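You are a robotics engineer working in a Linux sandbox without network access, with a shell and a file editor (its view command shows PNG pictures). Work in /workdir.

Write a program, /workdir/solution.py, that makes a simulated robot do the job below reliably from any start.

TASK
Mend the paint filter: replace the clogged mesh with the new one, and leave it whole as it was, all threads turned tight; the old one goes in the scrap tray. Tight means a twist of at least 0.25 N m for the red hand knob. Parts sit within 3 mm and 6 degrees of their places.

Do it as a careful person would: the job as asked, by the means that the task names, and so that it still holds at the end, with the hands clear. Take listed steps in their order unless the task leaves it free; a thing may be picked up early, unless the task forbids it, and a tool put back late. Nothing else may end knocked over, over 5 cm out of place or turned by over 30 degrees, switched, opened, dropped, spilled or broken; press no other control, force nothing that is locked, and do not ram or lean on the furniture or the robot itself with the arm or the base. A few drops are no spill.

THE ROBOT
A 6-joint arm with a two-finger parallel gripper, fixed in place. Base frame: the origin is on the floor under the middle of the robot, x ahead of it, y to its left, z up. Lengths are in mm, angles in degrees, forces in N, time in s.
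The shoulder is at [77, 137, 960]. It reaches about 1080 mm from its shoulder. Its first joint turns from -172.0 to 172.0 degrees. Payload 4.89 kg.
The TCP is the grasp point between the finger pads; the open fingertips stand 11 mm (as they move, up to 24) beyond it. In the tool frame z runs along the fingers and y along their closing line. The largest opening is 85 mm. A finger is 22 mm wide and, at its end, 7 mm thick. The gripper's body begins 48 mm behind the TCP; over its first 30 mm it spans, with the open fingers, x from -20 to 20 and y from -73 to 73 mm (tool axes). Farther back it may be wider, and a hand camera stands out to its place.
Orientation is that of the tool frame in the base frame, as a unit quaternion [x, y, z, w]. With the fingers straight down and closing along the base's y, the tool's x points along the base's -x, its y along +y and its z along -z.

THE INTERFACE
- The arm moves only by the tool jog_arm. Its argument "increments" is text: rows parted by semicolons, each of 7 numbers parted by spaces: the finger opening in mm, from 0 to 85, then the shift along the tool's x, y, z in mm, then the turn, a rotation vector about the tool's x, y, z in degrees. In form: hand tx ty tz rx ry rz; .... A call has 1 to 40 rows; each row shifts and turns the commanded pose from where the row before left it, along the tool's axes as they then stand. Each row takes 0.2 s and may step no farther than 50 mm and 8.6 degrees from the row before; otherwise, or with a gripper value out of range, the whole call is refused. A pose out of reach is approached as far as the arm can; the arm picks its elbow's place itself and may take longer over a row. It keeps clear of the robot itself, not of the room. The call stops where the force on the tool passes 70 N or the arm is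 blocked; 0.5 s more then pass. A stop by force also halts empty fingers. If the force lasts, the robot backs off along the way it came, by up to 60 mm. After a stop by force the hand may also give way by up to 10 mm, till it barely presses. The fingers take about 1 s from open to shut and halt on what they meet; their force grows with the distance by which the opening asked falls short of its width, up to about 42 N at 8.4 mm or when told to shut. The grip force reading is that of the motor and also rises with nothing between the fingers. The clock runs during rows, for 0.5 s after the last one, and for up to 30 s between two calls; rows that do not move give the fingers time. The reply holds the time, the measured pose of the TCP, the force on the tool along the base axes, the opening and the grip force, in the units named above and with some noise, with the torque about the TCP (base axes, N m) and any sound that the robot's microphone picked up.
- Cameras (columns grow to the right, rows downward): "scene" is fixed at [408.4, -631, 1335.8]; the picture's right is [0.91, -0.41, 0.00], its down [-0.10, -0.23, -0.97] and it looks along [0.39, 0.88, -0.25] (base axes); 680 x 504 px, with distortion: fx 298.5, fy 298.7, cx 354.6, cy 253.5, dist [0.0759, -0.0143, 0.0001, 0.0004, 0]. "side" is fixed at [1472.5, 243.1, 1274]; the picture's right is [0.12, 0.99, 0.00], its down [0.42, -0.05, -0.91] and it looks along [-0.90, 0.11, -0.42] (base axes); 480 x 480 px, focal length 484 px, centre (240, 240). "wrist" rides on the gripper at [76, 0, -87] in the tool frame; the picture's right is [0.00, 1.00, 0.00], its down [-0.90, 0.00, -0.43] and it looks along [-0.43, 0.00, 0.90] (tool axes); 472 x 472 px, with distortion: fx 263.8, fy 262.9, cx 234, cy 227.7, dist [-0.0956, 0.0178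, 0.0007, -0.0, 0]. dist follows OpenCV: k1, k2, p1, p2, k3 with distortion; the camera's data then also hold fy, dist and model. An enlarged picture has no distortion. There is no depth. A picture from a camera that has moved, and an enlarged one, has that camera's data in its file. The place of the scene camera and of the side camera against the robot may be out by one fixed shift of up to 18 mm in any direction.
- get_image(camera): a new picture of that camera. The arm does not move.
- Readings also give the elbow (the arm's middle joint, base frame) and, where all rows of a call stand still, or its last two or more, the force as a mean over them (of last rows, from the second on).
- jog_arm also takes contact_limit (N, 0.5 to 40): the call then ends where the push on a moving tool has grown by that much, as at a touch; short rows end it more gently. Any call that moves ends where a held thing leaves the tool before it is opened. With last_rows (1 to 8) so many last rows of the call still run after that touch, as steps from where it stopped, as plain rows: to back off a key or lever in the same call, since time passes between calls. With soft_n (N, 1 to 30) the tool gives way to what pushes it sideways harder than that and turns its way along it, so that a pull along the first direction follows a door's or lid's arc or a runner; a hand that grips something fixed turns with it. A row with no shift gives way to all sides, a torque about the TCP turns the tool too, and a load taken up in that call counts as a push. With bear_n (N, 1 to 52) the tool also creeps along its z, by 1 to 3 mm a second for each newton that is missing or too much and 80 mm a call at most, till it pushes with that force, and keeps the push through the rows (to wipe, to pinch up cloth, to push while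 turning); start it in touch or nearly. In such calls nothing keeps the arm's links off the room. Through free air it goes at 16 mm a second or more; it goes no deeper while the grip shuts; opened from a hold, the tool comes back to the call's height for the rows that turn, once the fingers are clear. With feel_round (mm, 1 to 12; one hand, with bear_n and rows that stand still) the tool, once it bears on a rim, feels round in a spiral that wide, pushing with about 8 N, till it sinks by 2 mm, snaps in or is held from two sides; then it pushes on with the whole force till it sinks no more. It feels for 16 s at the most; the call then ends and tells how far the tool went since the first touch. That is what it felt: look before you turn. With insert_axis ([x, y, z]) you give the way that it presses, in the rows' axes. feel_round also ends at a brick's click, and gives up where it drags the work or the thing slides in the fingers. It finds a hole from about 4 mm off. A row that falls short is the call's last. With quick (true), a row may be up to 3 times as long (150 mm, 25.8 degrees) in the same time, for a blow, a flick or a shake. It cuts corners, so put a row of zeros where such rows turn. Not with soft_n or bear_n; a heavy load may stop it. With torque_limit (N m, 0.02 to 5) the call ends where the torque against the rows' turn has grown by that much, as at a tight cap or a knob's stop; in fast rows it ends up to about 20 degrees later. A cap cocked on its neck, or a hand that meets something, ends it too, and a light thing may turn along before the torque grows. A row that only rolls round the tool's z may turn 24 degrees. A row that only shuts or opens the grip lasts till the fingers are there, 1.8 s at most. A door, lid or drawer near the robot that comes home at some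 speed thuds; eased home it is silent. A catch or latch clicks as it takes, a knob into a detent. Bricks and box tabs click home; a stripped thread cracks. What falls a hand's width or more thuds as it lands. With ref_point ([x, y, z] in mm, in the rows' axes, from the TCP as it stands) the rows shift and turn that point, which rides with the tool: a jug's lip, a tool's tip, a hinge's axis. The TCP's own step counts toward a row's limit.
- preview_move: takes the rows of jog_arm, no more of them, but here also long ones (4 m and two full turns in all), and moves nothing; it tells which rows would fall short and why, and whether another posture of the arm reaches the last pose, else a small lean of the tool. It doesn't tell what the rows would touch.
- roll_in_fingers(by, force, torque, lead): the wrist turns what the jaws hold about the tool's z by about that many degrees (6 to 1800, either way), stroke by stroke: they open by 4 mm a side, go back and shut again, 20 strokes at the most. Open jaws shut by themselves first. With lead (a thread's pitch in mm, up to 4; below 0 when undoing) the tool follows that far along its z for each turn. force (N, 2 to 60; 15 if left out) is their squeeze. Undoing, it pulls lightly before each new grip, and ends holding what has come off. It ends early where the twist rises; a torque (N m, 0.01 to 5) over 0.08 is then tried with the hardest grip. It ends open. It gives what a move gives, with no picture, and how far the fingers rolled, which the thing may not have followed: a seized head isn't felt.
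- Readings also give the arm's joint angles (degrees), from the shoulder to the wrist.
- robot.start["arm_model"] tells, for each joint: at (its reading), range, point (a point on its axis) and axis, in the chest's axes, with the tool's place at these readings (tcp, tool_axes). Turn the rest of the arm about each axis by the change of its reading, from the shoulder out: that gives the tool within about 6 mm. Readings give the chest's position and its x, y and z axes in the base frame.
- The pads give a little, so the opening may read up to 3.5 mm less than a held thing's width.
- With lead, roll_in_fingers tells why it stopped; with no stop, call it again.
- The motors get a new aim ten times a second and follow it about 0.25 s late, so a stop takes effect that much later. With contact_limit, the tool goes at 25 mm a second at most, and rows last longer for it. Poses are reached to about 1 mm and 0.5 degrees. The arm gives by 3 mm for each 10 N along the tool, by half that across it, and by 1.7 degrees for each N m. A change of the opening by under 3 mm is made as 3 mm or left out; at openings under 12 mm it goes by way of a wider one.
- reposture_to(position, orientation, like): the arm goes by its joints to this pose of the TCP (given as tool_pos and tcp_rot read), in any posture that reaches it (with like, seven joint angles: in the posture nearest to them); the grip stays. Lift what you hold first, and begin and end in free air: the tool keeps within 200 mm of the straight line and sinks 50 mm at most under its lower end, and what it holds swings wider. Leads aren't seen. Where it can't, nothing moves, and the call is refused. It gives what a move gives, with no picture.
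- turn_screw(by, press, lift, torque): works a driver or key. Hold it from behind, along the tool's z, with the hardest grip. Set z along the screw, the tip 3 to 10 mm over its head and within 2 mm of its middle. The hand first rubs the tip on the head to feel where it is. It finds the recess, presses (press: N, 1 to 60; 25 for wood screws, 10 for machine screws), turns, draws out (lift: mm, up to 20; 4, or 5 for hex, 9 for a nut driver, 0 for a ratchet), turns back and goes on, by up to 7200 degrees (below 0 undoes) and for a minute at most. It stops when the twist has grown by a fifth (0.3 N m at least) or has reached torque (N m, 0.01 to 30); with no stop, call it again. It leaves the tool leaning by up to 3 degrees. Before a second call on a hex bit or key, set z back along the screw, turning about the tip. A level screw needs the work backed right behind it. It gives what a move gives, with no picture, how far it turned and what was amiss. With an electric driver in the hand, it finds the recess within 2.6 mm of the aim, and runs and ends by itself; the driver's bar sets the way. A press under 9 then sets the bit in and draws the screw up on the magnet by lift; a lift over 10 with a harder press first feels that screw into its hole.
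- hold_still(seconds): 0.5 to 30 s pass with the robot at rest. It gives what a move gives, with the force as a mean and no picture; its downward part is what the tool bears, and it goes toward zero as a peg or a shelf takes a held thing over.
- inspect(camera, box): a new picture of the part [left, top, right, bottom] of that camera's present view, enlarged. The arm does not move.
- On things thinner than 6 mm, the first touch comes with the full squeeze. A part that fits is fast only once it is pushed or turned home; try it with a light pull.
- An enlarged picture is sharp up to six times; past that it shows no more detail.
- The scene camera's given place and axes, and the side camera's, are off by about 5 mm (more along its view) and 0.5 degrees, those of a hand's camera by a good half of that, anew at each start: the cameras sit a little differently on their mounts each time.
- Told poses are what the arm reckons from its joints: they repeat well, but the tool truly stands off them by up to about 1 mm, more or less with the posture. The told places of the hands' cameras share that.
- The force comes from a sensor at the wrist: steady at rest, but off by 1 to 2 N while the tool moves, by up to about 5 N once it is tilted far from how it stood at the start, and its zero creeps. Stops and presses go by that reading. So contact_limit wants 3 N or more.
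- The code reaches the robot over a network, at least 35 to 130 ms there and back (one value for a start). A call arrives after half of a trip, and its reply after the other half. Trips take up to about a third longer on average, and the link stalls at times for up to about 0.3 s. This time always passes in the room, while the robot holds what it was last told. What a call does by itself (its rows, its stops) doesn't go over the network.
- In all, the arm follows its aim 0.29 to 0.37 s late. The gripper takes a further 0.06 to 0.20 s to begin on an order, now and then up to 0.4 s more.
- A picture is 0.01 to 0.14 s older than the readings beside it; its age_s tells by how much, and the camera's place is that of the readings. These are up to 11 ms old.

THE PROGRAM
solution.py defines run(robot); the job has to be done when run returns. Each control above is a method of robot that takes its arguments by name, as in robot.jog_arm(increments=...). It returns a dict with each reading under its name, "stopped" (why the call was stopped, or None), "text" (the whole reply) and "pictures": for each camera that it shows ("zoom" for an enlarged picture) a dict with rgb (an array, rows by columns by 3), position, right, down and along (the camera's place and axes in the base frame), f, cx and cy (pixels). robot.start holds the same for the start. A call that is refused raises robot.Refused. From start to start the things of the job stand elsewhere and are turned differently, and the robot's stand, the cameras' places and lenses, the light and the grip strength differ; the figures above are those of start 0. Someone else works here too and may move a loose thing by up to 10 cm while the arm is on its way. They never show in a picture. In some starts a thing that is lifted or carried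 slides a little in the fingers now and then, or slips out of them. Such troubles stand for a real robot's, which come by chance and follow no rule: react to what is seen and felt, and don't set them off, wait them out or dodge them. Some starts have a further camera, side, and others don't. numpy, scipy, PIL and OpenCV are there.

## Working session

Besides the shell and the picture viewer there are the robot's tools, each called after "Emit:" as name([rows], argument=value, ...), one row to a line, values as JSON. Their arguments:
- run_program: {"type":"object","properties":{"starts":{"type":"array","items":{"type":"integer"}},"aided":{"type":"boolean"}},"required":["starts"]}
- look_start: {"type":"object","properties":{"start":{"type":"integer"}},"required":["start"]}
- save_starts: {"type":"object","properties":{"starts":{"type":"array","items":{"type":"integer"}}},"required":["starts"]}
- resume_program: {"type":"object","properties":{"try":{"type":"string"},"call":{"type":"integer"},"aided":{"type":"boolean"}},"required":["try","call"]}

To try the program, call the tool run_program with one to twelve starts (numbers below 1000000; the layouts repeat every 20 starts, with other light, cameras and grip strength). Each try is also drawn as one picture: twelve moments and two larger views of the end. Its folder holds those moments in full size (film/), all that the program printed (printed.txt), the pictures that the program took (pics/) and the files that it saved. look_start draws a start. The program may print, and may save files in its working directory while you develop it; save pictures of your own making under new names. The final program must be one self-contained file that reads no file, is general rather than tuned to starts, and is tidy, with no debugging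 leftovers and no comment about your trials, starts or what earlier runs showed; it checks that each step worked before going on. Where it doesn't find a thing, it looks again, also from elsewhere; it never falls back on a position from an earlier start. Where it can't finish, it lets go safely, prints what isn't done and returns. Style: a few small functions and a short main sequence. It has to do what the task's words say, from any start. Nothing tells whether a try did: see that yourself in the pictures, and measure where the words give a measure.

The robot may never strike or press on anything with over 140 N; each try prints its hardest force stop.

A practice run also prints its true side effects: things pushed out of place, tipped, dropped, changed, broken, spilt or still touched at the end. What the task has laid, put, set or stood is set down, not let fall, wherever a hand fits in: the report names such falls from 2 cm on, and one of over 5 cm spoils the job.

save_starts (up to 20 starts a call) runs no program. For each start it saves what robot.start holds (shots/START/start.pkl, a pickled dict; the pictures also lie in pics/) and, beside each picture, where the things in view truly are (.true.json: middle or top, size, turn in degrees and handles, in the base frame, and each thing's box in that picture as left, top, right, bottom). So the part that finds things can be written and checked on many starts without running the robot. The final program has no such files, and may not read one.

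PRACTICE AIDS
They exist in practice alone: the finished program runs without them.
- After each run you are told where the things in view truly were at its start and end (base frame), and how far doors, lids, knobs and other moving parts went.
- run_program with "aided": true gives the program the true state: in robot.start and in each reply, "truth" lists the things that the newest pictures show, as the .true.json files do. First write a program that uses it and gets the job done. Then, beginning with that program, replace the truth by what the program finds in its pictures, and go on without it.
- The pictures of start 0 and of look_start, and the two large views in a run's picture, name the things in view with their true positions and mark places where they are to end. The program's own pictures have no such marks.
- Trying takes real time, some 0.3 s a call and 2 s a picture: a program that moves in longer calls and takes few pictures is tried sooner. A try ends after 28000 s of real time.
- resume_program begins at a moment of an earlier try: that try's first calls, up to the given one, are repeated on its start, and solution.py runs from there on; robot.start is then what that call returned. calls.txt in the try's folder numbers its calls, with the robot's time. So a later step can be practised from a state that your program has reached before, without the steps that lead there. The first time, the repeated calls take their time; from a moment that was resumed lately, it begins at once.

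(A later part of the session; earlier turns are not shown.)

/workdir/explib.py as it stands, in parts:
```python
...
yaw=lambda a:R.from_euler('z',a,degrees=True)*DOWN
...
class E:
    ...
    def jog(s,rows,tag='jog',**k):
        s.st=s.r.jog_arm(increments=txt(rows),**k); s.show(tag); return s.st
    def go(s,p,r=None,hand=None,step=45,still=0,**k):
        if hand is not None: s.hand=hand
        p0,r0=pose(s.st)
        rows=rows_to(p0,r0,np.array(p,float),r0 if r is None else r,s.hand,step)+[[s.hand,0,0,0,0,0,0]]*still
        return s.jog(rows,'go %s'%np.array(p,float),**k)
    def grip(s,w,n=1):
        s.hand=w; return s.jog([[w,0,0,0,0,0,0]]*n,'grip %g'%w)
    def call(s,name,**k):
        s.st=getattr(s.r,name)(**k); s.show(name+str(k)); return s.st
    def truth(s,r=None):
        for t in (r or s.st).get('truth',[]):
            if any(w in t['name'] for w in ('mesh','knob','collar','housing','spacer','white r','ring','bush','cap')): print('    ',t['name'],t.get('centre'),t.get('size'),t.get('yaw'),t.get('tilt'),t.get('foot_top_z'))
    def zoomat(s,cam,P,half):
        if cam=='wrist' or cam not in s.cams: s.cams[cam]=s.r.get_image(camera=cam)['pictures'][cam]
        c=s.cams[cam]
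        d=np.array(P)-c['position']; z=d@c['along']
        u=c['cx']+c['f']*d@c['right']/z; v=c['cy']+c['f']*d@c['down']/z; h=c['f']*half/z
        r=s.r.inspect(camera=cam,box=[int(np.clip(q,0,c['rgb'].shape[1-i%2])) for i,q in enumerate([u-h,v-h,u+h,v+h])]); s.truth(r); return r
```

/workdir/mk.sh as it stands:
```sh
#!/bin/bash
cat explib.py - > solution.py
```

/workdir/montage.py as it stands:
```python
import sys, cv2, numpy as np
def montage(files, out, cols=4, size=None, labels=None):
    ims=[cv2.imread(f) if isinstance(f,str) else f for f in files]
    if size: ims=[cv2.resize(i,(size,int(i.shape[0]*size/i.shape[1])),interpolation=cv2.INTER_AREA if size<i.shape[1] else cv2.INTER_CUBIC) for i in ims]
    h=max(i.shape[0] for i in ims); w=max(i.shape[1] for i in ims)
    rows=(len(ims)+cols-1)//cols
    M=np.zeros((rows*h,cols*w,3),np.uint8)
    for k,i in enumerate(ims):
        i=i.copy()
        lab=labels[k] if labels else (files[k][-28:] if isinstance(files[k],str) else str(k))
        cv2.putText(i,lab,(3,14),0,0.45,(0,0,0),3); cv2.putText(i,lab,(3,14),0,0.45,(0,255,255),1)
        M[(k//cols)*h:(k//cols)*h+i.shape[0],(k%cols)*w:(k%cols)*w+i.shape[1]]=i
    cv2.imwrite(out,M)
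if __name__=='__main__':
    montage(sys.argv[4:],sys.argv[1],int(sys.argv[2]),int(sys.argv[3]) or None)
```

View /workdir/tmp/m.png

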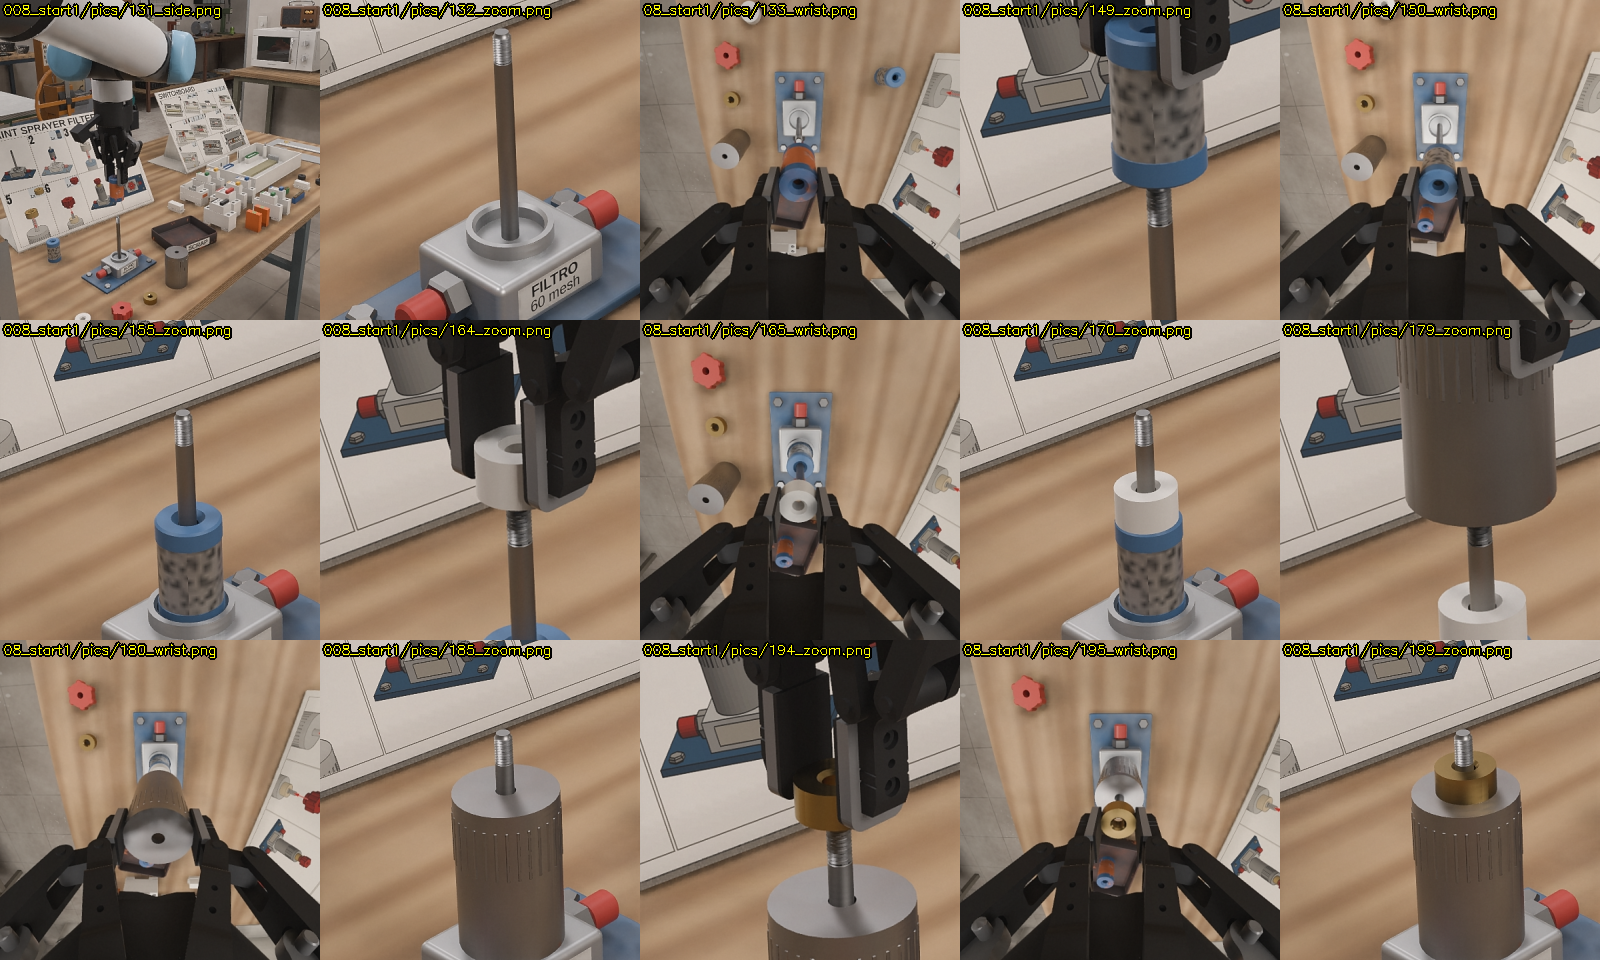

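```bash
cd /workdir; ./mk.sh <<'EOF'
def run(robot):
    e=E(robot,hand=55)
    x,y=560,261
    e.go([660,375,1050],yaw(0))
    e.go([660,375,1050],yaw(180-1))
    e.go([x,y,970],yaw(179))
    e.go([x,y,790],yaw(179))
    e.go([x,y,767],yaw(179),step=5)
    e.grip(20)
    e.go([x,y,970],yaw(179))
    e.go([660,375,970],yaw(179))
    e.zoomat('side',[660,375,1040],130)
    e.go([660,375,970],yaw(90))
    e.zoomat('side',[660,375,1040],130)
    e.go([660,375,906],yaw(90))
    e.go([660,375,880],yaw(90),step=2,contact_limit=5)
    e.zoomat('side',[660,375,870],50)
    # own strokes
    a=90
    for k in range(12):
        rows=[[20,0,0,1.25*20/360,0,0,20]]*9
        e.jog(rows,torque_limit=0.15,bear_n=3)
        stop=e.st['stopped']
        e.truth()
        e.zoomat('side',[660,375,870],50) if k in (0,1) else None
        if stop: break
        e.grip(50)
        e.jog([[50,0,0,0,0,0,-22.5]]*8)
        e.grip(20)
    e.call('hold_still',seconds=0.5)
    for k in range(10):
        e.jog([[20,0,0,0,0,0,1]]*3+[[20,0,0,0,0,0,0]]*2)
        if abs(e.st['wrist_torque'][2])>0.45: break
    e.zoomat('side',[660,375,870],50)
EOF
```

```text
(no output)
```

Emit:
resume_program(try="008_start1", call=170, aided=true)

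```text
start 1: the program ran to its end; ended at 579 s after 70 calls; force stops 0; side effects: ws stud0 tipped; ws stud1 tipped; ws stud0 was pushed out of place; ws stud1 was pushed out of place; pf knob is still touched; picture: runs/009_start1/film.png
truly, at the start (base frame, mm): new mesh middle [589.0, 519.0, 760.0], turned -92.0 degrees; filter housing middle [660.0, 375.0, 804.0], turned 0.0 degrees; brass seal collar middle [660.0, 375.0, 847.0], turned 0.0 degrees; red hand knob middle [660.0, 375.0, 865.0], turned 0.0 degrees; scrap tray top [852.0, 349.0, 739.0], turned -14.0 degrees
truly, at the end (base frame, mm): new mesh middle [660.0, 375.0, 792.0], turned -91.0 degrees; white pressure ring middle [660.0, 375.0, 825.0], turned 4.0 degrees; filter housing middle [711.0, 255.0, 772.0], turned -1.0 degrees; brass seal collar middle [660.0, 375.0, 839.0], turned 6.0 degrees; red hand knob middle [660.0, 375.0, 865.0], turned -91.0 degrees; clogged mesh middle [851.0, 349.0, 764.0], turned -1.0 degrees; scrap tray top [852.0, 349.0, 739.0], turned -14.0 degrees; scrap tray middle [852.0, 349.0, 750.0], turned -14.0 degrees; steel upright middle [400.0, 400.0, 827.0], turned 0.0 degrees; leaflet middle [766.0, 674.0, 868.0], turned -7.0 degrees; rock wool slab middle [355.0, 510.0, 826.0], turned 0.0 degrees; black leakage switch middle [978.0, 330.0, 772.0], turned 0.0 degrees; white blanking piece middle [965.0, 470.0, 746.0], turned 0.0 degrees; steel upright middle [310.0, 400.0, 827.0], turned 0.0 degrees; steel upright middle [309.0, 278.0, 787.0], turned -83.0 degrees; upright socket box middle [305.0, 230.0, 790.0], turned 1.0 degrees
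og t 563.0 [659.8 375.1 874.2] rot [-0.38 -0.   90.  ] F [0.0, 0.3, -0.1] T [-0.05, 0.02, 0.01] w 50.2 0.0  []
grip 20 t 564.5 [660.5 374.9 874.3] rot [-0.38 -0.13 90.  ] F [2.5, 0.4, 0.5] T [-0.02, -0.04, 0.0] w 36.5 37.1  ['mean force: [1.53, 0.41, 0.22]']
jog t 567.1 [660.4 375.1 873.7] rot [  0.     0.12 -76.19] F [0.7, 0.3, 0.1] T [-0.02, -0.01, -0.24] w 36.5 37.2 stopped in row 9: the torque grew by the amount asked; the c []
     new mesh [660.0, 375.0, 792.0] [30.0, 30.0, 50.0] -91.0 0 [767.0, 817.0]
     white pressure ring [660.0, 375.0, 825.0] [28.0, 28.0, 16.0] 4.0 0 [817.0, 833.0]
     filter housing [711.0, 255.0, 772.0] [48.0, 48.0, 74.0] -1.0 0 [735.0, 809.0]
     brass seal collar [660.0, 375.0, 839.0] [27.0, 27.0, 12.0] 6.0 0 [833.0, 845.0]
     red hand knob [660.0, 375.0, 865.0] [41.0, 36.0, 24.0] -77.0 0 [853.0, 877.0]
     clogged mesh [851.0, 349.0, 764.0] [30.0, 30.0, 50.0] -1.0 0 [739.0, 789.0]
hold_still{'seconds': 0.5} t 568.2 [660.4 375.1 873.7] rot [  0.12   0.12 -75.87] F [0.0, 0.3, -0.3] T [-0.02, 0.0, -0.24] w 36.5 36.7  ['mean force: [0.24, 0.37, -0.23]']
jog t 570.0 [660.4 375.1 873.7] rot [  0.12   0.12 -78.23] F [0.1, -0.1, -0.4] T [0.01, 0.0, 0.23] w 36.5 36.9  ['mean force: [-0.02, 0.08, -0.32]']
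jog t 571.9 [660.4 375.1 873.6] rot [  0.     0.25 -81.08] F [-0.1, 0.0, -0.2] T [0.0, -0.01, 0.26] w 36.5 36.5  ['mean force: [0.03, 0.06, -0.16]']
jog t 573.6 [660.4 375.1 873.6] rot [  0.13   0.13 -84.09] F [0.1, -0.2, 0.0] T [0.01, 0.0, 0.34] w 36.5 36.5  ['mean force: [0.13, -0.09, -0.18]']
jog t 575.3 [660.4 375.1 873.6] rot [  0.25   0.25 -87.08] F [-0.2, 0.2, 0.0] T [-0.04, -0.06, 0.35] w 36.5 36.9  ['mean force: [-0.03, 0.2, -0.13]']
jog t 577.0 [660.4 375.1 873.5] rot [  0.25   0.25 -89.84] F [-0.3, -0.1, 0.0] T [0.01, -0.03, 0.35] w 36.5 36.6  ['mean force: [-0.28, -0.16, -0.21]']
jog t 578.7 [660.4 375.4 873.5] rot [  0.38   0.26 -91.94] F [-0.5, 0.5, -0.3] T [-0.05, -0.1, 1.04] w 36.5 36.7  ['mean force: [0.04, 0.26, -0.35]']
     new mesh [660.0, 375.0, 792.0] [30.0, 30.0, 50.0] -91.0 0 [767.0, 817.0]
     white pressure ring [660.0, 375.0, 825.0] [28.0, 28.0, 16.0] 4.0 0 [817.0, 833.0]
     filter housing [711.0, 255.0, 772.0] [48.0, 48.0, 74.0] -1.0 0 [735.0, 809.0]
     brass seal collar [660.0, 375.0, 839.0] [27.0, 27.0, 12.0] 6.0 0 [833.0, 845.0]
     red hand knob [660.0, 375.0, 865.0] [41.0, 36.0, 24.0] -91.0 0 [853.0, 877.0]
     clogged mesh [851.0, 349.0, 764.0] [30.0, 30.0, 50.0] -1.0 0 [739.0, 789.0]
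```

```bash
cd /workdir; grep -v "^     " runs/009_start1/printed.txt | cut -c1-190; grep knob runs/009_start1/printed.txt;  python3 montage.py tmp/m.png 3 0 $(ls runs/009_start1/pics/*zoom.png | tail -6)
```

```text
go [ 660.  375. 1050.] t 454.2 [ 660.6  375.2 1050.1] rot [ 0.23 -0.23 -0.11] F [-0.1, -0.2, -0.2] T [0.01, 0.0, -0.01] w 55.5 0.1  []
go [ 660.  375. 1050.] t 459.5 [ 660.3  375.4 1050.1] rot [  0.18   0.54 179.43] F [-0.4, -0.1, -0.2] T [0.01, -0.05, -0.01] w 55.5 0.1  []
go [560. 261. 970.] t 461.0 [559.4 260.7 970.1] rot [ -0.    -0.36 178.97] F [0.1, -0.4, -0.2] T [0.06, 0.05, 0.0] w 55.5 0.1  []
go [560. 261. 790.] t 462.7 [560.1 260.6 789.8] rot [  0.36  -0.   178.97] F [0.0, 0.0, -0.1] T [0.02, 0.0, -0.02] w 55.5 0.0  []
go [560. 261. 767.] t 464.4 [559.9 261.2 766.9] rot [ -0.18   0.54 178.97] F [-0.3, 0.2, -0.2] T [-0.03, -0.01, 0.0] w 55.5 0.1  []
grip 20 t 465.9 [559.8 261.2 766.9] rot [ -0.18   0.54 178.97] F [-0.2, -0.1, -0.1] T [0.0, -0.01, 0.0] w 36.5 36.2  ['mean force: [-0.2, 0.01, -0.01]']
go [560. 261. 970.] t 467.7 [559.6 260.5 970. ] rot [ -0.18  -0.18 178.97] F [-0.5, -0.3, -0.6] T [0.05, -0.05, 0.0] w 36.5 36.4  []
go [660. 375. 970.] t 469.2 [660.1 375.2 969.6] rot [ -0.18  -0.18 178.97] F [0.0, -0.3, -0.8] T [0.05, 0.03, 0.0] w 36.5 37.3  []
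go [660. 375. 970.] t 472.4 [660.2 375.2 969.3] rot [ 0.13 -0.   90.16] F [0.0, 0.2, -0.5] T [-0.02, 0.02, 0.01] w 36.5 36.9  []
go [660. 375. 906.] t 473.6 [659.9 374.8 906.5] rot [ 0.13 -0.   90.16] F [-0.3, -0.2, -0.6] T [0.03, -0.04, -0.01] w 36.5 37.1  []
go [660. 375. 880.] t 476.1 [660.4 375.8 892.7] rot [-0.13  0.13 89.92] F [0.2, 0.4, 0.2] T [0.03, 0.08, 0.01] w 36.5 36.8 stopped in row 9: the force on the tool changed by as much a []
jog t 478.6 [660.4 374.3 891.9] rot [  0.25  -0.13 -90.16] F [0.8, -1.5, 4.2] T [-0.07, 0.05, 0.04] w 36.5 37.0  []
grip 50 t 480.5 [660.5 374.3 891.9] rot [  0.25  -0.13 -90.16] F [-0.1, 0.4, 0.0] T [-0.06, 0.01, 0.0] w 50.5 0.1  ['mean force: [0.1, 0.47, -0.11]']
jog t 482.8 [660.  375.1 890.2] rot [-0.25 -0.13 90.16] F [-0.3, -0.2, -0.2] T [0.04, -0.03, -0.01] w 50.5 0.1  []
grip 20 t 484.3 [660.4 375.  890.3] rot [-0.38 -0.13 89.68] F [1.7, -0.3, -0.1] T [0.03, -0.07, -0.01] w 36.5 36.4  ['mean force: [0.79, -0.05, -0.17]']
jog t 486.8 [660.5 375.1 889.7] rot [  0.13   0.13 -90.16] F [1.0, 1.2, 5.1] T [0.08, 0.03, 0.04] w 36.5 37.6  []
grip 50 t 488.6 [660.5 375.1 889.7] rot [  0.13   0.   -90.49] F [0.0, -0.3, -0.5] T [0.05, 0.02, 0.0] w 50.5 0.1  ['mean force: [0.05, -0.25, -0.3]']
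jog t 490.9 [659.4 374.6 888.5] rot [ 0.13 -0.13 89.84] F [-0.1, 0.1, -0.4] T [-0.01, 0.01, 0.0] w 50.5 0.1  []
grip 20 t 492.3 [660.5 374.6 888.5] rot [-0.13 -0.25 89.84] F [2.3, 0.1, -0.3] T [0.04, -0.09, 0.0] w 36.5 37.3  ['mean force: [1.43, 0.18, -0.21]']
jog t 495.2 [660.3 375.5 888.1] rot [  0.13   0.   -90.08] F [3.0, 2.1, 1.9] T [0.02, 0.02, 0.05] w 36.5 36.5  []
grip 50 t 496.9 [660.3 375.5 888.1] rot [  0.13   0.13 -90.16] F [-0.1, 0.0, -0.2] T [0.02, 0.0, 0.0] w 50.5 0.1  ['mean force: [0.1, -0.02, -0.13]']
jog t 499.3 [659.4 374.6 887.2] rot [-0.38 -0.13 90.  ] F [-0.1, -0.1, -0.2] T [0.03, 0.01, 0.01] w 50.5 0.0  []
grip 20 t 500.8 [660.2 374.9 887.4] rot [-0.51 -0.25 89.92] F [2.6, 0.6, -0.2] T [-0.03, -0.07, 0.0] w 36.5 37.1  ['mean force: [1.71, 0.4, -0.34]']
jog t 503.3 [660.3 375.2 886.7] rot [  0.     0.13 -90.08] F [2.5, 1.8, 2.6] T [0.06, 0.02, 0.05] w 36.5 37.1  []
grip 50 t 505.2 [660.4 375.2 886.8] rot [  0.     0.13 -90.32] F [-0.2, -0.5, -0.4] T [0.07, 0.0, 0.01] w 50.5 0.0  ['mean force: [0.17, -0.2, -0.21]']
jog t 507.5 [660.  374.4 885.7] rot [-0.13  0.13 90.  ] F [-0.1, -0.6, -0.5] T [0.08, 0.0, 0.0] w 50.5 0.2  []
grip 20 t 509.0 [660.5 374.5 885.9] rot [-0.25  0.13 89.84] F [2.1, 0.2, 0.1] T [0.03, -0.04, 0.01] w 36.5 36.8  ['mean force: [1.12, -0.02, -0.23]']
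jog t 511.7 [660.3 375.6 885.2] rot [  0.25  -0.13 -90.  ] F [2.9, 2.6, 2.0] T [0.2, 0.15, 0.05] w 36.5 36.7  []
grip 50 t 513.4 [660.4 375.5 885.3] rot [  0.13   0.   -90.16] F [-0.1, -0.1, -0.4] T [0.03, -0.01, 0.0] w 50.5 0.1  ['mean force: [0.17, 0.0, -0.31]']
jog t 515.8 [659.5 374.9 883.9] rot [-0.38 -0.   90.  ] F [0.0, 0.1, -0.4] T [0.01, 0.03, 0.01] w 50.5 0.1  []
grip 20 t 517.3 [660.3 374.8 884. ] rot [-0.51 -0.13 89.84] F [2.7, 0.1, -0.2] T [0.03, -0.01, 0.03] w 36.5 36.3  ['mean force: [1.7, 0.16, -0.26]']
jog t 519.8 [660.6 375.4 883.5] rot [  0.     0.13 -90.08] F [3.7, 0.7, 2.0] T [0.17, 0.1, 0.05] w 36.5 36.8  []
grip 50 t 521.5 [660.6 375.4 883.5] rot [  0.13   0.13 -90.32] F [0.0, -0.3, -0.3] T [0.05, 0.01, 0.0] w 50.5 0.0  ['mean force: [0.35, -0.12, -0.36]']
jog t 523.8 [659.6 374.8 882.4] rot [ 0.13 -0.13 89.84] F [-0.1, -0.1, -0.2] T [0.02, -0.01, 0.0] w 50.5 0.1  []
grip 20 t 525.3 [660.4 374.7 882.8] rot [ 0.   -0.13 89.84] F [2.3, 0.3, 0.3] T [0.01, -0.07, 0.01] w 36.5 37.2  ['mean force: [1.4, 0.11, 0.1]']
jog t 527.8 [660.5 375.3 882. ] rot [  0.13   0.   -90.4 ] F [2.8, 2.3, 2.2] T [-0.01, 0.01, 0.04] w 36.5 36.6  []
grip 50 t 529.3 [660.5 375.3 881.9] rot [  0.13   0.   -90.65] F [-0.5, 0.4, -0.1] T [-0.04, -0.05, -0.01] w 50.5 0.0  ['mean force: [-0.21, 0.3, -0.1]']
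jog t 531.7 [659.9 374.8 880.9] rot [-0.25  0.13 90.16] F [-0.2, 0.5, -0.3] T [-0.07, -0.01, -0.02] w 50.5 0.1  []
grip 20 t 533.0 [660.3 374.9 881. ] rot [-0.38 -0.   90.  ] F [1.7, 0.5, 0.2] T [-0.02, -0.05, -0.01] w 36.5 36.9  ['mean force: [0.86, 0.64, -0.05]']
jog t 535.5 [660.3 375.3 880.4] rot [  0.13   0.   -90.16] F [3.6, 1.6, 2.2] T [0.08, 0.06, 0.05] w 36.5 36.3  []
grip 50 t 537.0 [660.1 375.1 880.4] rot [  0.13   0.   -90.32] F [-0.1, 0.4, 0.1] T [-0.06, 0.0, 0.0] w 50.5 0.1  ['mean force: [0.21, 0.12, 0.16]']
jog t 539.3 [659.7 374.6 878.9] rot [-0.38 -0.13 89.84] F [-0.3, 0.2, -0.3] T [-0.02, -0.03, -0.01] w 50.5 0.0  []
grip 20 t 540.6 [660.2 374.6 879.1] rot [-0.38 -0.13 89.84] F [2.2, 0.7, 0.4] T [-0.07, -0.05, -0.01] w 36.5 37.0  ['mean force: [1.41, 0.57, 0.06]']
jog t 543.1 [660.3 375.5 878.3] rot [  0.13   0.13 -90.  ] F [2.3, 2.1, 4.6] T [0.18, 0.11, 0.04] w 36.5 37.1  []
grip 50 t 544.9 [660.3 375.5 878.3] rot [  0.13   0.   -90.08] F [0.2, 0.1, -0.3] T [0.0, 0.05, 0.0] w 50.5 0.1  ['mean force: [0.27, 0.05, -0.1]']
jog t 547.2 [659.6 374.6 877.1] rot [ 0.13  0.   89.84] F [-0.2, 0.3, 0.0] T [-0.05, 0.0, 0.02] w 50.5 0.0  []
grip 20 t 548.5 [660.3 374.7 877.4] rot [-0.51  0.   89.84] F [2.3, 0.7, -0.2] T [-0.03, -0.06, 0.01] w 36.5 36.4  ['mean force: [1.47, 0.44, -0.07]']
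jog t 551.0 [660.5 375.4 876.6] rot [  0.13   0.13 -90.16] F [3.4, 1.8, 2.0] T [0.04, 0.03, 0.04] w 36.5 36.5  []
grip 50 t 552.7 [660.5 375.3 876.6] rot [  0.13   0.13 -90.32] F [0.0, 0.2, -0.2] T [-0.05, 0.01, 0.0] w 50.2 0.0  ['mean force: [0.06, 0.21, -0.12]']
jog t 555.1 [660.1 374.7 875.8] rot [-0.13  0.   89.84] F [-0.2, 0.2, -0.3] T [-0.02, -0.01, 0.0] w 50.2 0.0  []
grip 20 t 556.6 [660.5 374.7 875.9] rot [-0.13  0.   89.84] F [2.0, 0.5, 0.0] T [-0.03, -0.02, 0.0] w 36.5 36.9  ['mean force: [1.22, 0.3, -0.16]']
jog t 559.1 [660.5 375.2 875.3] rot [  0.13   0.   -90.4 ] F [3.1, 2.0, 2.1] T [0.03, -0.05, 0.06] w 36.5 36.8  []
grip 50 t 560.7 [660.5 375.2 875.3] rot [  0.13   0.   -90.65] F [-0.2, -0.2, -0.2] T [0.03, -0.02, 0.01] w 50.2 0.1  ['mean force: [0.09, -0.09, -0.07]']
jog t 563.0 [659.8 375.1 874.2] rot [-0.38 -0.   90.  ] F [0.0, 0.3, -0.1] T [-0.05, 0.02, 0.01] w 50.2 0.0  []
grip 20 t 564.5 [660.5 374.9 874.3] rot [-0.38 -0.13 90.  ] F [2.5, 0.4, 0.5] T [-0.02, -0.04, 0.0] w 36.5 37.1  ['mean force: [1.53, 0.41, 0.22]']
jog t 567.1 [660.4 375.1 873.7] rot [  0.     0.12 -76.19] F [0.7, 0.3, 0.1] T [-0.02, -0.01, -0.24] w 36.5 37.2 stopped in row 9: the torque grew by the amount asked; the c []
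hold_still{'seconds': 0.5} t 568.2 [660.4 375.1 873.7] rot [  0.12   0.12 -75.87] F [0.0, 0.3, -0.3] T [-0.02, 0.0, -0.24] w 36.5 36.7  ['mean force: [0.24, 0.37, -0.23]']
jog t 570.0 [660.4 375.1 873.7] rot [  0.12   0.12 -78.23] F [0.1, -0.1, -0.4] T [0.01, 0.0, 0.23] w 36.5 36.9  ['mean force: [-0.02, 0.08, -0.32]']
jog t 571.9 [660.4 375.1 873.6] rot [  0.     0.25 -81.08] F [-0.1, 0.0, -0.2] T [0.0, -0.01, 0.26] w 36.5 36.5  ['mean force: [0.03, 0.06, -0.16]']
jog t 573.6 [660.4 375.1 873.6] rot [  0.13   0.13 -84.09] F [0.1, -0.2, 0.0] T [0.01, 0.0, 0.34] w 36.5 36.5  ['mean force: [0.13, -0.09, -0.18]']
jog t 575.3 [660.4 375.1 873.6] rot [  0.25   0.25 -87.08] F [-0.2, 0.2, 0.0] T [-0.04, -0.06, 0.35] w 36.5 36.9  ['mean force: [-0.03, 0.2, -0.13]']
jog t 577.0 [660.4 375.1 873.5] rot [  0.25   0.25 -89.84] F [-0.3, -0.1, 0.0] T [0.01, -0.03, 0.35] w 36.5 36.6  ['mean force: [-0.28, -0.16, -0.21]']
jog t 578.7 [660.4 375.4 873.5] rot [  0.38   0.26 -91.94] F [-0.5, 0.5, -0.3] T [-0.05, -0.1, 1.04] w 36.5 36.7  ['mean force: [0.04, 0.26, -0.35]']
     red hand knob [661.0, 375.0, 950.0] [41.0, 36.0, 24.0] -1.0 0 [937.0, 962.0]
     red hand knob [660.0, 375.0, 949.0] [41.0, 36.0, 24.0] -89.0 0 [937.0, 961.0]
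     red hand knob [660.0, 375.0, 872.0] [41.0, 36.0, 24.0] -90.0 0 [860.0, 884.0]
     red hand knob [660.0, 375.0, 872.0] [41.0, 36.0, 24.0] 90.0 0 [860.0, 884.0]
     red hand knob [660.0, 375.0, 872.0] [41.0, 36.0, 24.0] 90.0 0 [860.0, 884.0]
     red hand knob [660.0, 375.0, 871.0] [41.0, 36.0, 24.0] -90.0 0 [859.0, 883.0]
     red hand knob [660.0, 375.0, 871.0] [41.0, 36.0, 24.0] -90.0 0 [859.0, 883.0]
     red hand knob [660.0, 375.0, 871.0] [41.0, 36.0, 24.0] 90.0 0 [859.0, 883.0]
     red hand knob [660.0, 375.0, 870.0] [41.0, 36.0, 24.0] -90.0 0 [858.0, 882.0]
     red hand knob [660.0, 375.0, 869.0] [41.0, 36.0, 24.0] 90.0 0 [857.0, 881.0]
     red hand knob [660.0, 375.0, 869.0] [41.0, 36.0, 24.0] -90.0 0 [857.0, 881.0]
     red hand knob [660.0, 375.0, 868.0] [41.0, 36.0, 24.0] 89.0 0 [856.0, 880.0]
     red hand knob [660.0, 375.0, 867.0] [41.0, 36.0, 24.0] -91.0 0 [855.0, 879.0]
     red hand knob [660.0, 375.0, 867.0] [41.0, 36.0, 24.0] 89.0 0 [855.0, 879.0]
     red hand knob [660.0, 375.0, 866.0] [41.0, 36.0, 24.0] -91.0 0 [854.0, 878.0]
     red hand knob [660.0, 375.0, 866.0] [41.0, 36.0, 24.0] 89.0 0 [854.0, 878.0]
     red hand knob [660.0, 375.0, 865.0] [41.0, 36.0, 24.0] -77.0 0 [853.0, 877.0]
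     red hand knob [660.0, 375.0, 865.0] [41.0, 36.0, 24.0] -91.0 0 [853.0, 877.0]
```

View /workdir/tmp/m.png

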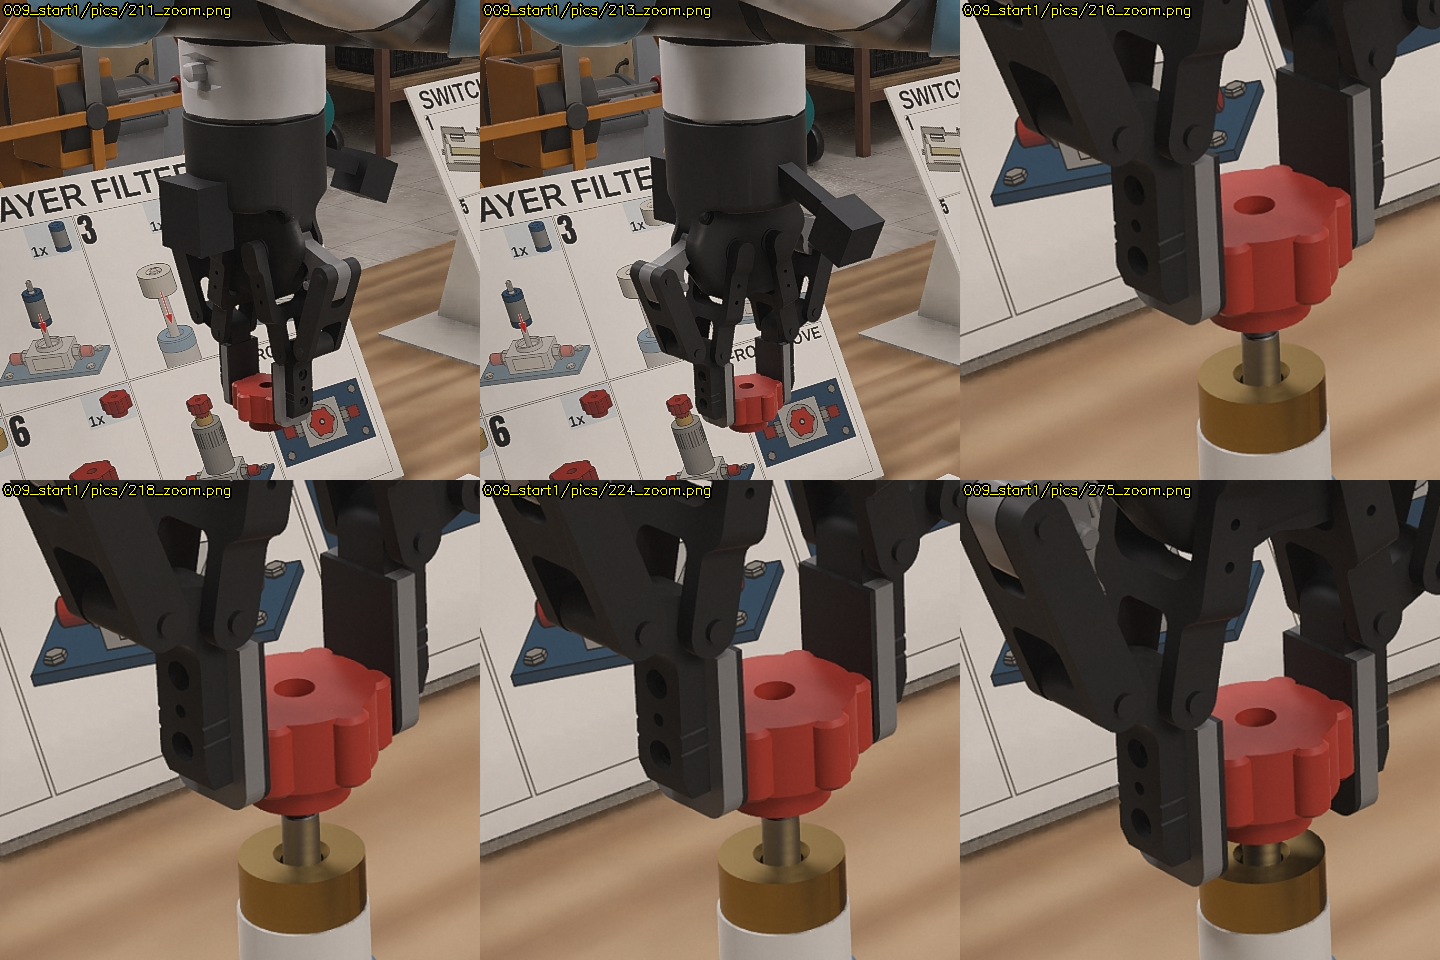

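```bash
cd /workdir; cat shots/1/pics/000_side.json; ./mk.sh <<'EOF'
import pickle
def run(robot):
    e=E(robot,hand=85)
    c=robot.start['pictures']['side']
    P=np.array([520,230,1040.])
    az=np.degrees(np.arctan2(*(P-c['position'])[1::-1]))
    out=[]
    e.go([559,150,1146],yaw(0))
    for a,w in ((az-90,85),(az,85),(az,45),(az,0),(az+90,45)):
        e.go(P,yaw(a),hand=w,still=5)
        r=e.zoomat('side',P+[0,0,70],125)
        out.append((e.st['tool_pos'],e.st['tcp_rot'],r['pictures']['zoom']))
    pickle.dump(out,open('hand.pkl','wb'))
EOF
```

```text
{"position": [145.0, -224.2, 1275.9], "right": [0.6708, -0.7417, 0.0], "down": [-0.2546, -0.2303, -0.9392], "along": [0.6966, 0.63, -0.3433], "f": 630.3, "cx": 240.0, "cy": 240.0, "age_s": 0.032}
```

Emit:
run_program(starts=[1])

```text
start 1: the program ran to its end; ended at 17 s after 11 calls; force stops 0; side effects: none; picture: runs/010_start1/film.png
truly, at the start (base frame, mm): new mesh middle [589.0, 519.0, 760.0], turned -92.0 degrees; filter housing middle [660.0, 375.0, 804.0], turned 0.0 degrees; brass seal collar middle [660.0, 375.0, 847.0], turned 0.0 degrees; red hand knob middle [660.0, 375.0, 865.0], turned 0.0 degrees; scrap tray top [852.0, 349.0, 739.0], turned -14.0 degrees
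truly, at the end (base frame, mm): new mesh middle [589.0, 519.0, 760.0], turned -92.0 degrees; filter housing middle [660.0, 375.0, 804.0], turned 0.0 degrees; brass seal collar middle [660.0, 375.0, 847.0], turned 0.0 degrees; red hand knob middle [660.0, 375.0, 865.0], turned 0.0 degrees; scrap tray top [852.0, 349.0, 739.0], turned -14.0 degrees; steel upright middle [400.0, 310.0, 827.0], turned 0.0 degrees; steel upright middle [400.0, 400.0, 827.0], turned 0.0 degrees; steel upright middle [310.0, 310.0, 827.0], turned 0.0 degrees; upright socket box middle [305.0, 238.0, 790.0], turned 0.0 degrees; steel upright middle [310.0, 400.0, 827.0], turned 0.0 degrees; rock wool slab middle [355.0, 510.0, 826.0], turned 0.0 degrees
go [ 559.  150. 1146.] t 1.7 [ 558.8  150.4 1146.3] rot [-0.23 -0.11 -0.11] F [-0.4, -0.1, 0.2] T [0.03, -0.05, -0.01] w 85.1 0.0  []
go [ 520.  230. 1040.] t 4.4 [ 519.8  230.1 1040.5] rot [  0.23   0.12 -39.52] F [-0.2, 0.1, -0.2] T [0.0, -0.03, 0.01] w 85.1 0.0  ['mean force: [0.01, 0.12, -0.32]']
go [ 520.  230. 1040.] t 8.6 [ 519.7  230.2 1040.7] rot [ 0.12  0.24 50.31] F [-0.2, -0.1, 0.0] T [0.02, -0.02, -0.01] w 85.1 0.0  ['mean force: [-0.31, -0.39, -0.07]']
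go [ 520.  230. 1040.] t 10.6 [ 520.1  229.7 1039.6] rot [-0.12 -0.24 50.67] F [-0.4, 0.0, -0.2] T [0.0, -0.04, -0.01] w 45.2 0.0  ['mean force: [-0.33, -0.03, -0.29]']
go [ 520.  230. 1040.] t 12.6 [ 520.   229.8 1039.7] rot [ 0.   -0.24 50.67] F [-0.3, 0.0, 0.3] T [0.01, -0.04, 0.02] w 0.0 27.7  ['mean force: [-0.32, -0.02, 0.03]']
go [ 520.  230. 1040.] t 16.8 [ 519.6  230.2 1039.9] rot [ -0.     0.45 140.23] F [0.0, 0.2, 0.0] T [-0.04, 0.01, 0.0] w 45.2 0.1  ['mean force: [-0.11, 0.2, -0.06]']
```

```bash
cd /workdir; ls . runs/010_start1; cat > tmp/hand.py <<'EOF'
import pickle, cv2, numpy as np, sys, glob
sys.path.insert(0,'.')
from montage import montage
from scipy.spatial.transform import Rotation as R
out=pickle.load(open(glob.glob('runs/010_start1/**/hand.pkl',recursive=True)[0] if not glob.glob('hand.pkl') else 'hand.pkl','rb'))
ims=[]
for k,(p,q,c) in enumerate(out):
    r=R.from_quat(q); p=np.array(p)
    ax=0 if k in (0,4) else 1
    u,v=np.meshgrid(np.arange(-120,120,.4),np.arange(-200,40,.4))
    P=np.zeros(u.shape+(3,)); P[...,ax]=u; P[...,2]=v
    W=r.apply(P.reshape(-1,3))+p-c['position']
    z=W@c['along']; X=(c['cx']+c['f']*(W@c['right'])/z).reshape(u.shape); Y=(c['cy']+c['f']*(W@c['down'])/z).reshape(u.shape)
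    im=cv2.remap(c['rgb'][...,::-1].copy(),X.astype('f4'),Y.astype('f4'),cv2.INTER_LINEAR)
    im=(255*(im/255.)**0.6).astype('u1')
    for a in range(-120,121,20):
        x=int((a+120)/.4); cv2.line(im,(x,0),(x,600),(0,255,0) if a else (0,0,255),1); cv2.putText(im,str(a),(x+2,590),0,.35,(255,0,0),1)
    for a in range(-200,41,20):
        y=int((a+200)/.4); cv2.line(im,(0,y),(600,y),(0,255,0) if a else (0,0,255),1); cv2.putText(im,str(a),(2,y-2),0,.35,(255,0,0),1)
    ims.append(im)
montage(ims,'tmp/m.png',3)
EOF
python3 tmp/hand.py
```

```text
.:
explib.py
mk.sh
montage.py
pics
runs
shots
solution.py
start0
tmp

runs/010_start1:
calls.txt
film
film.png
hand.pkl
pics
printed.txt
solution.py
```

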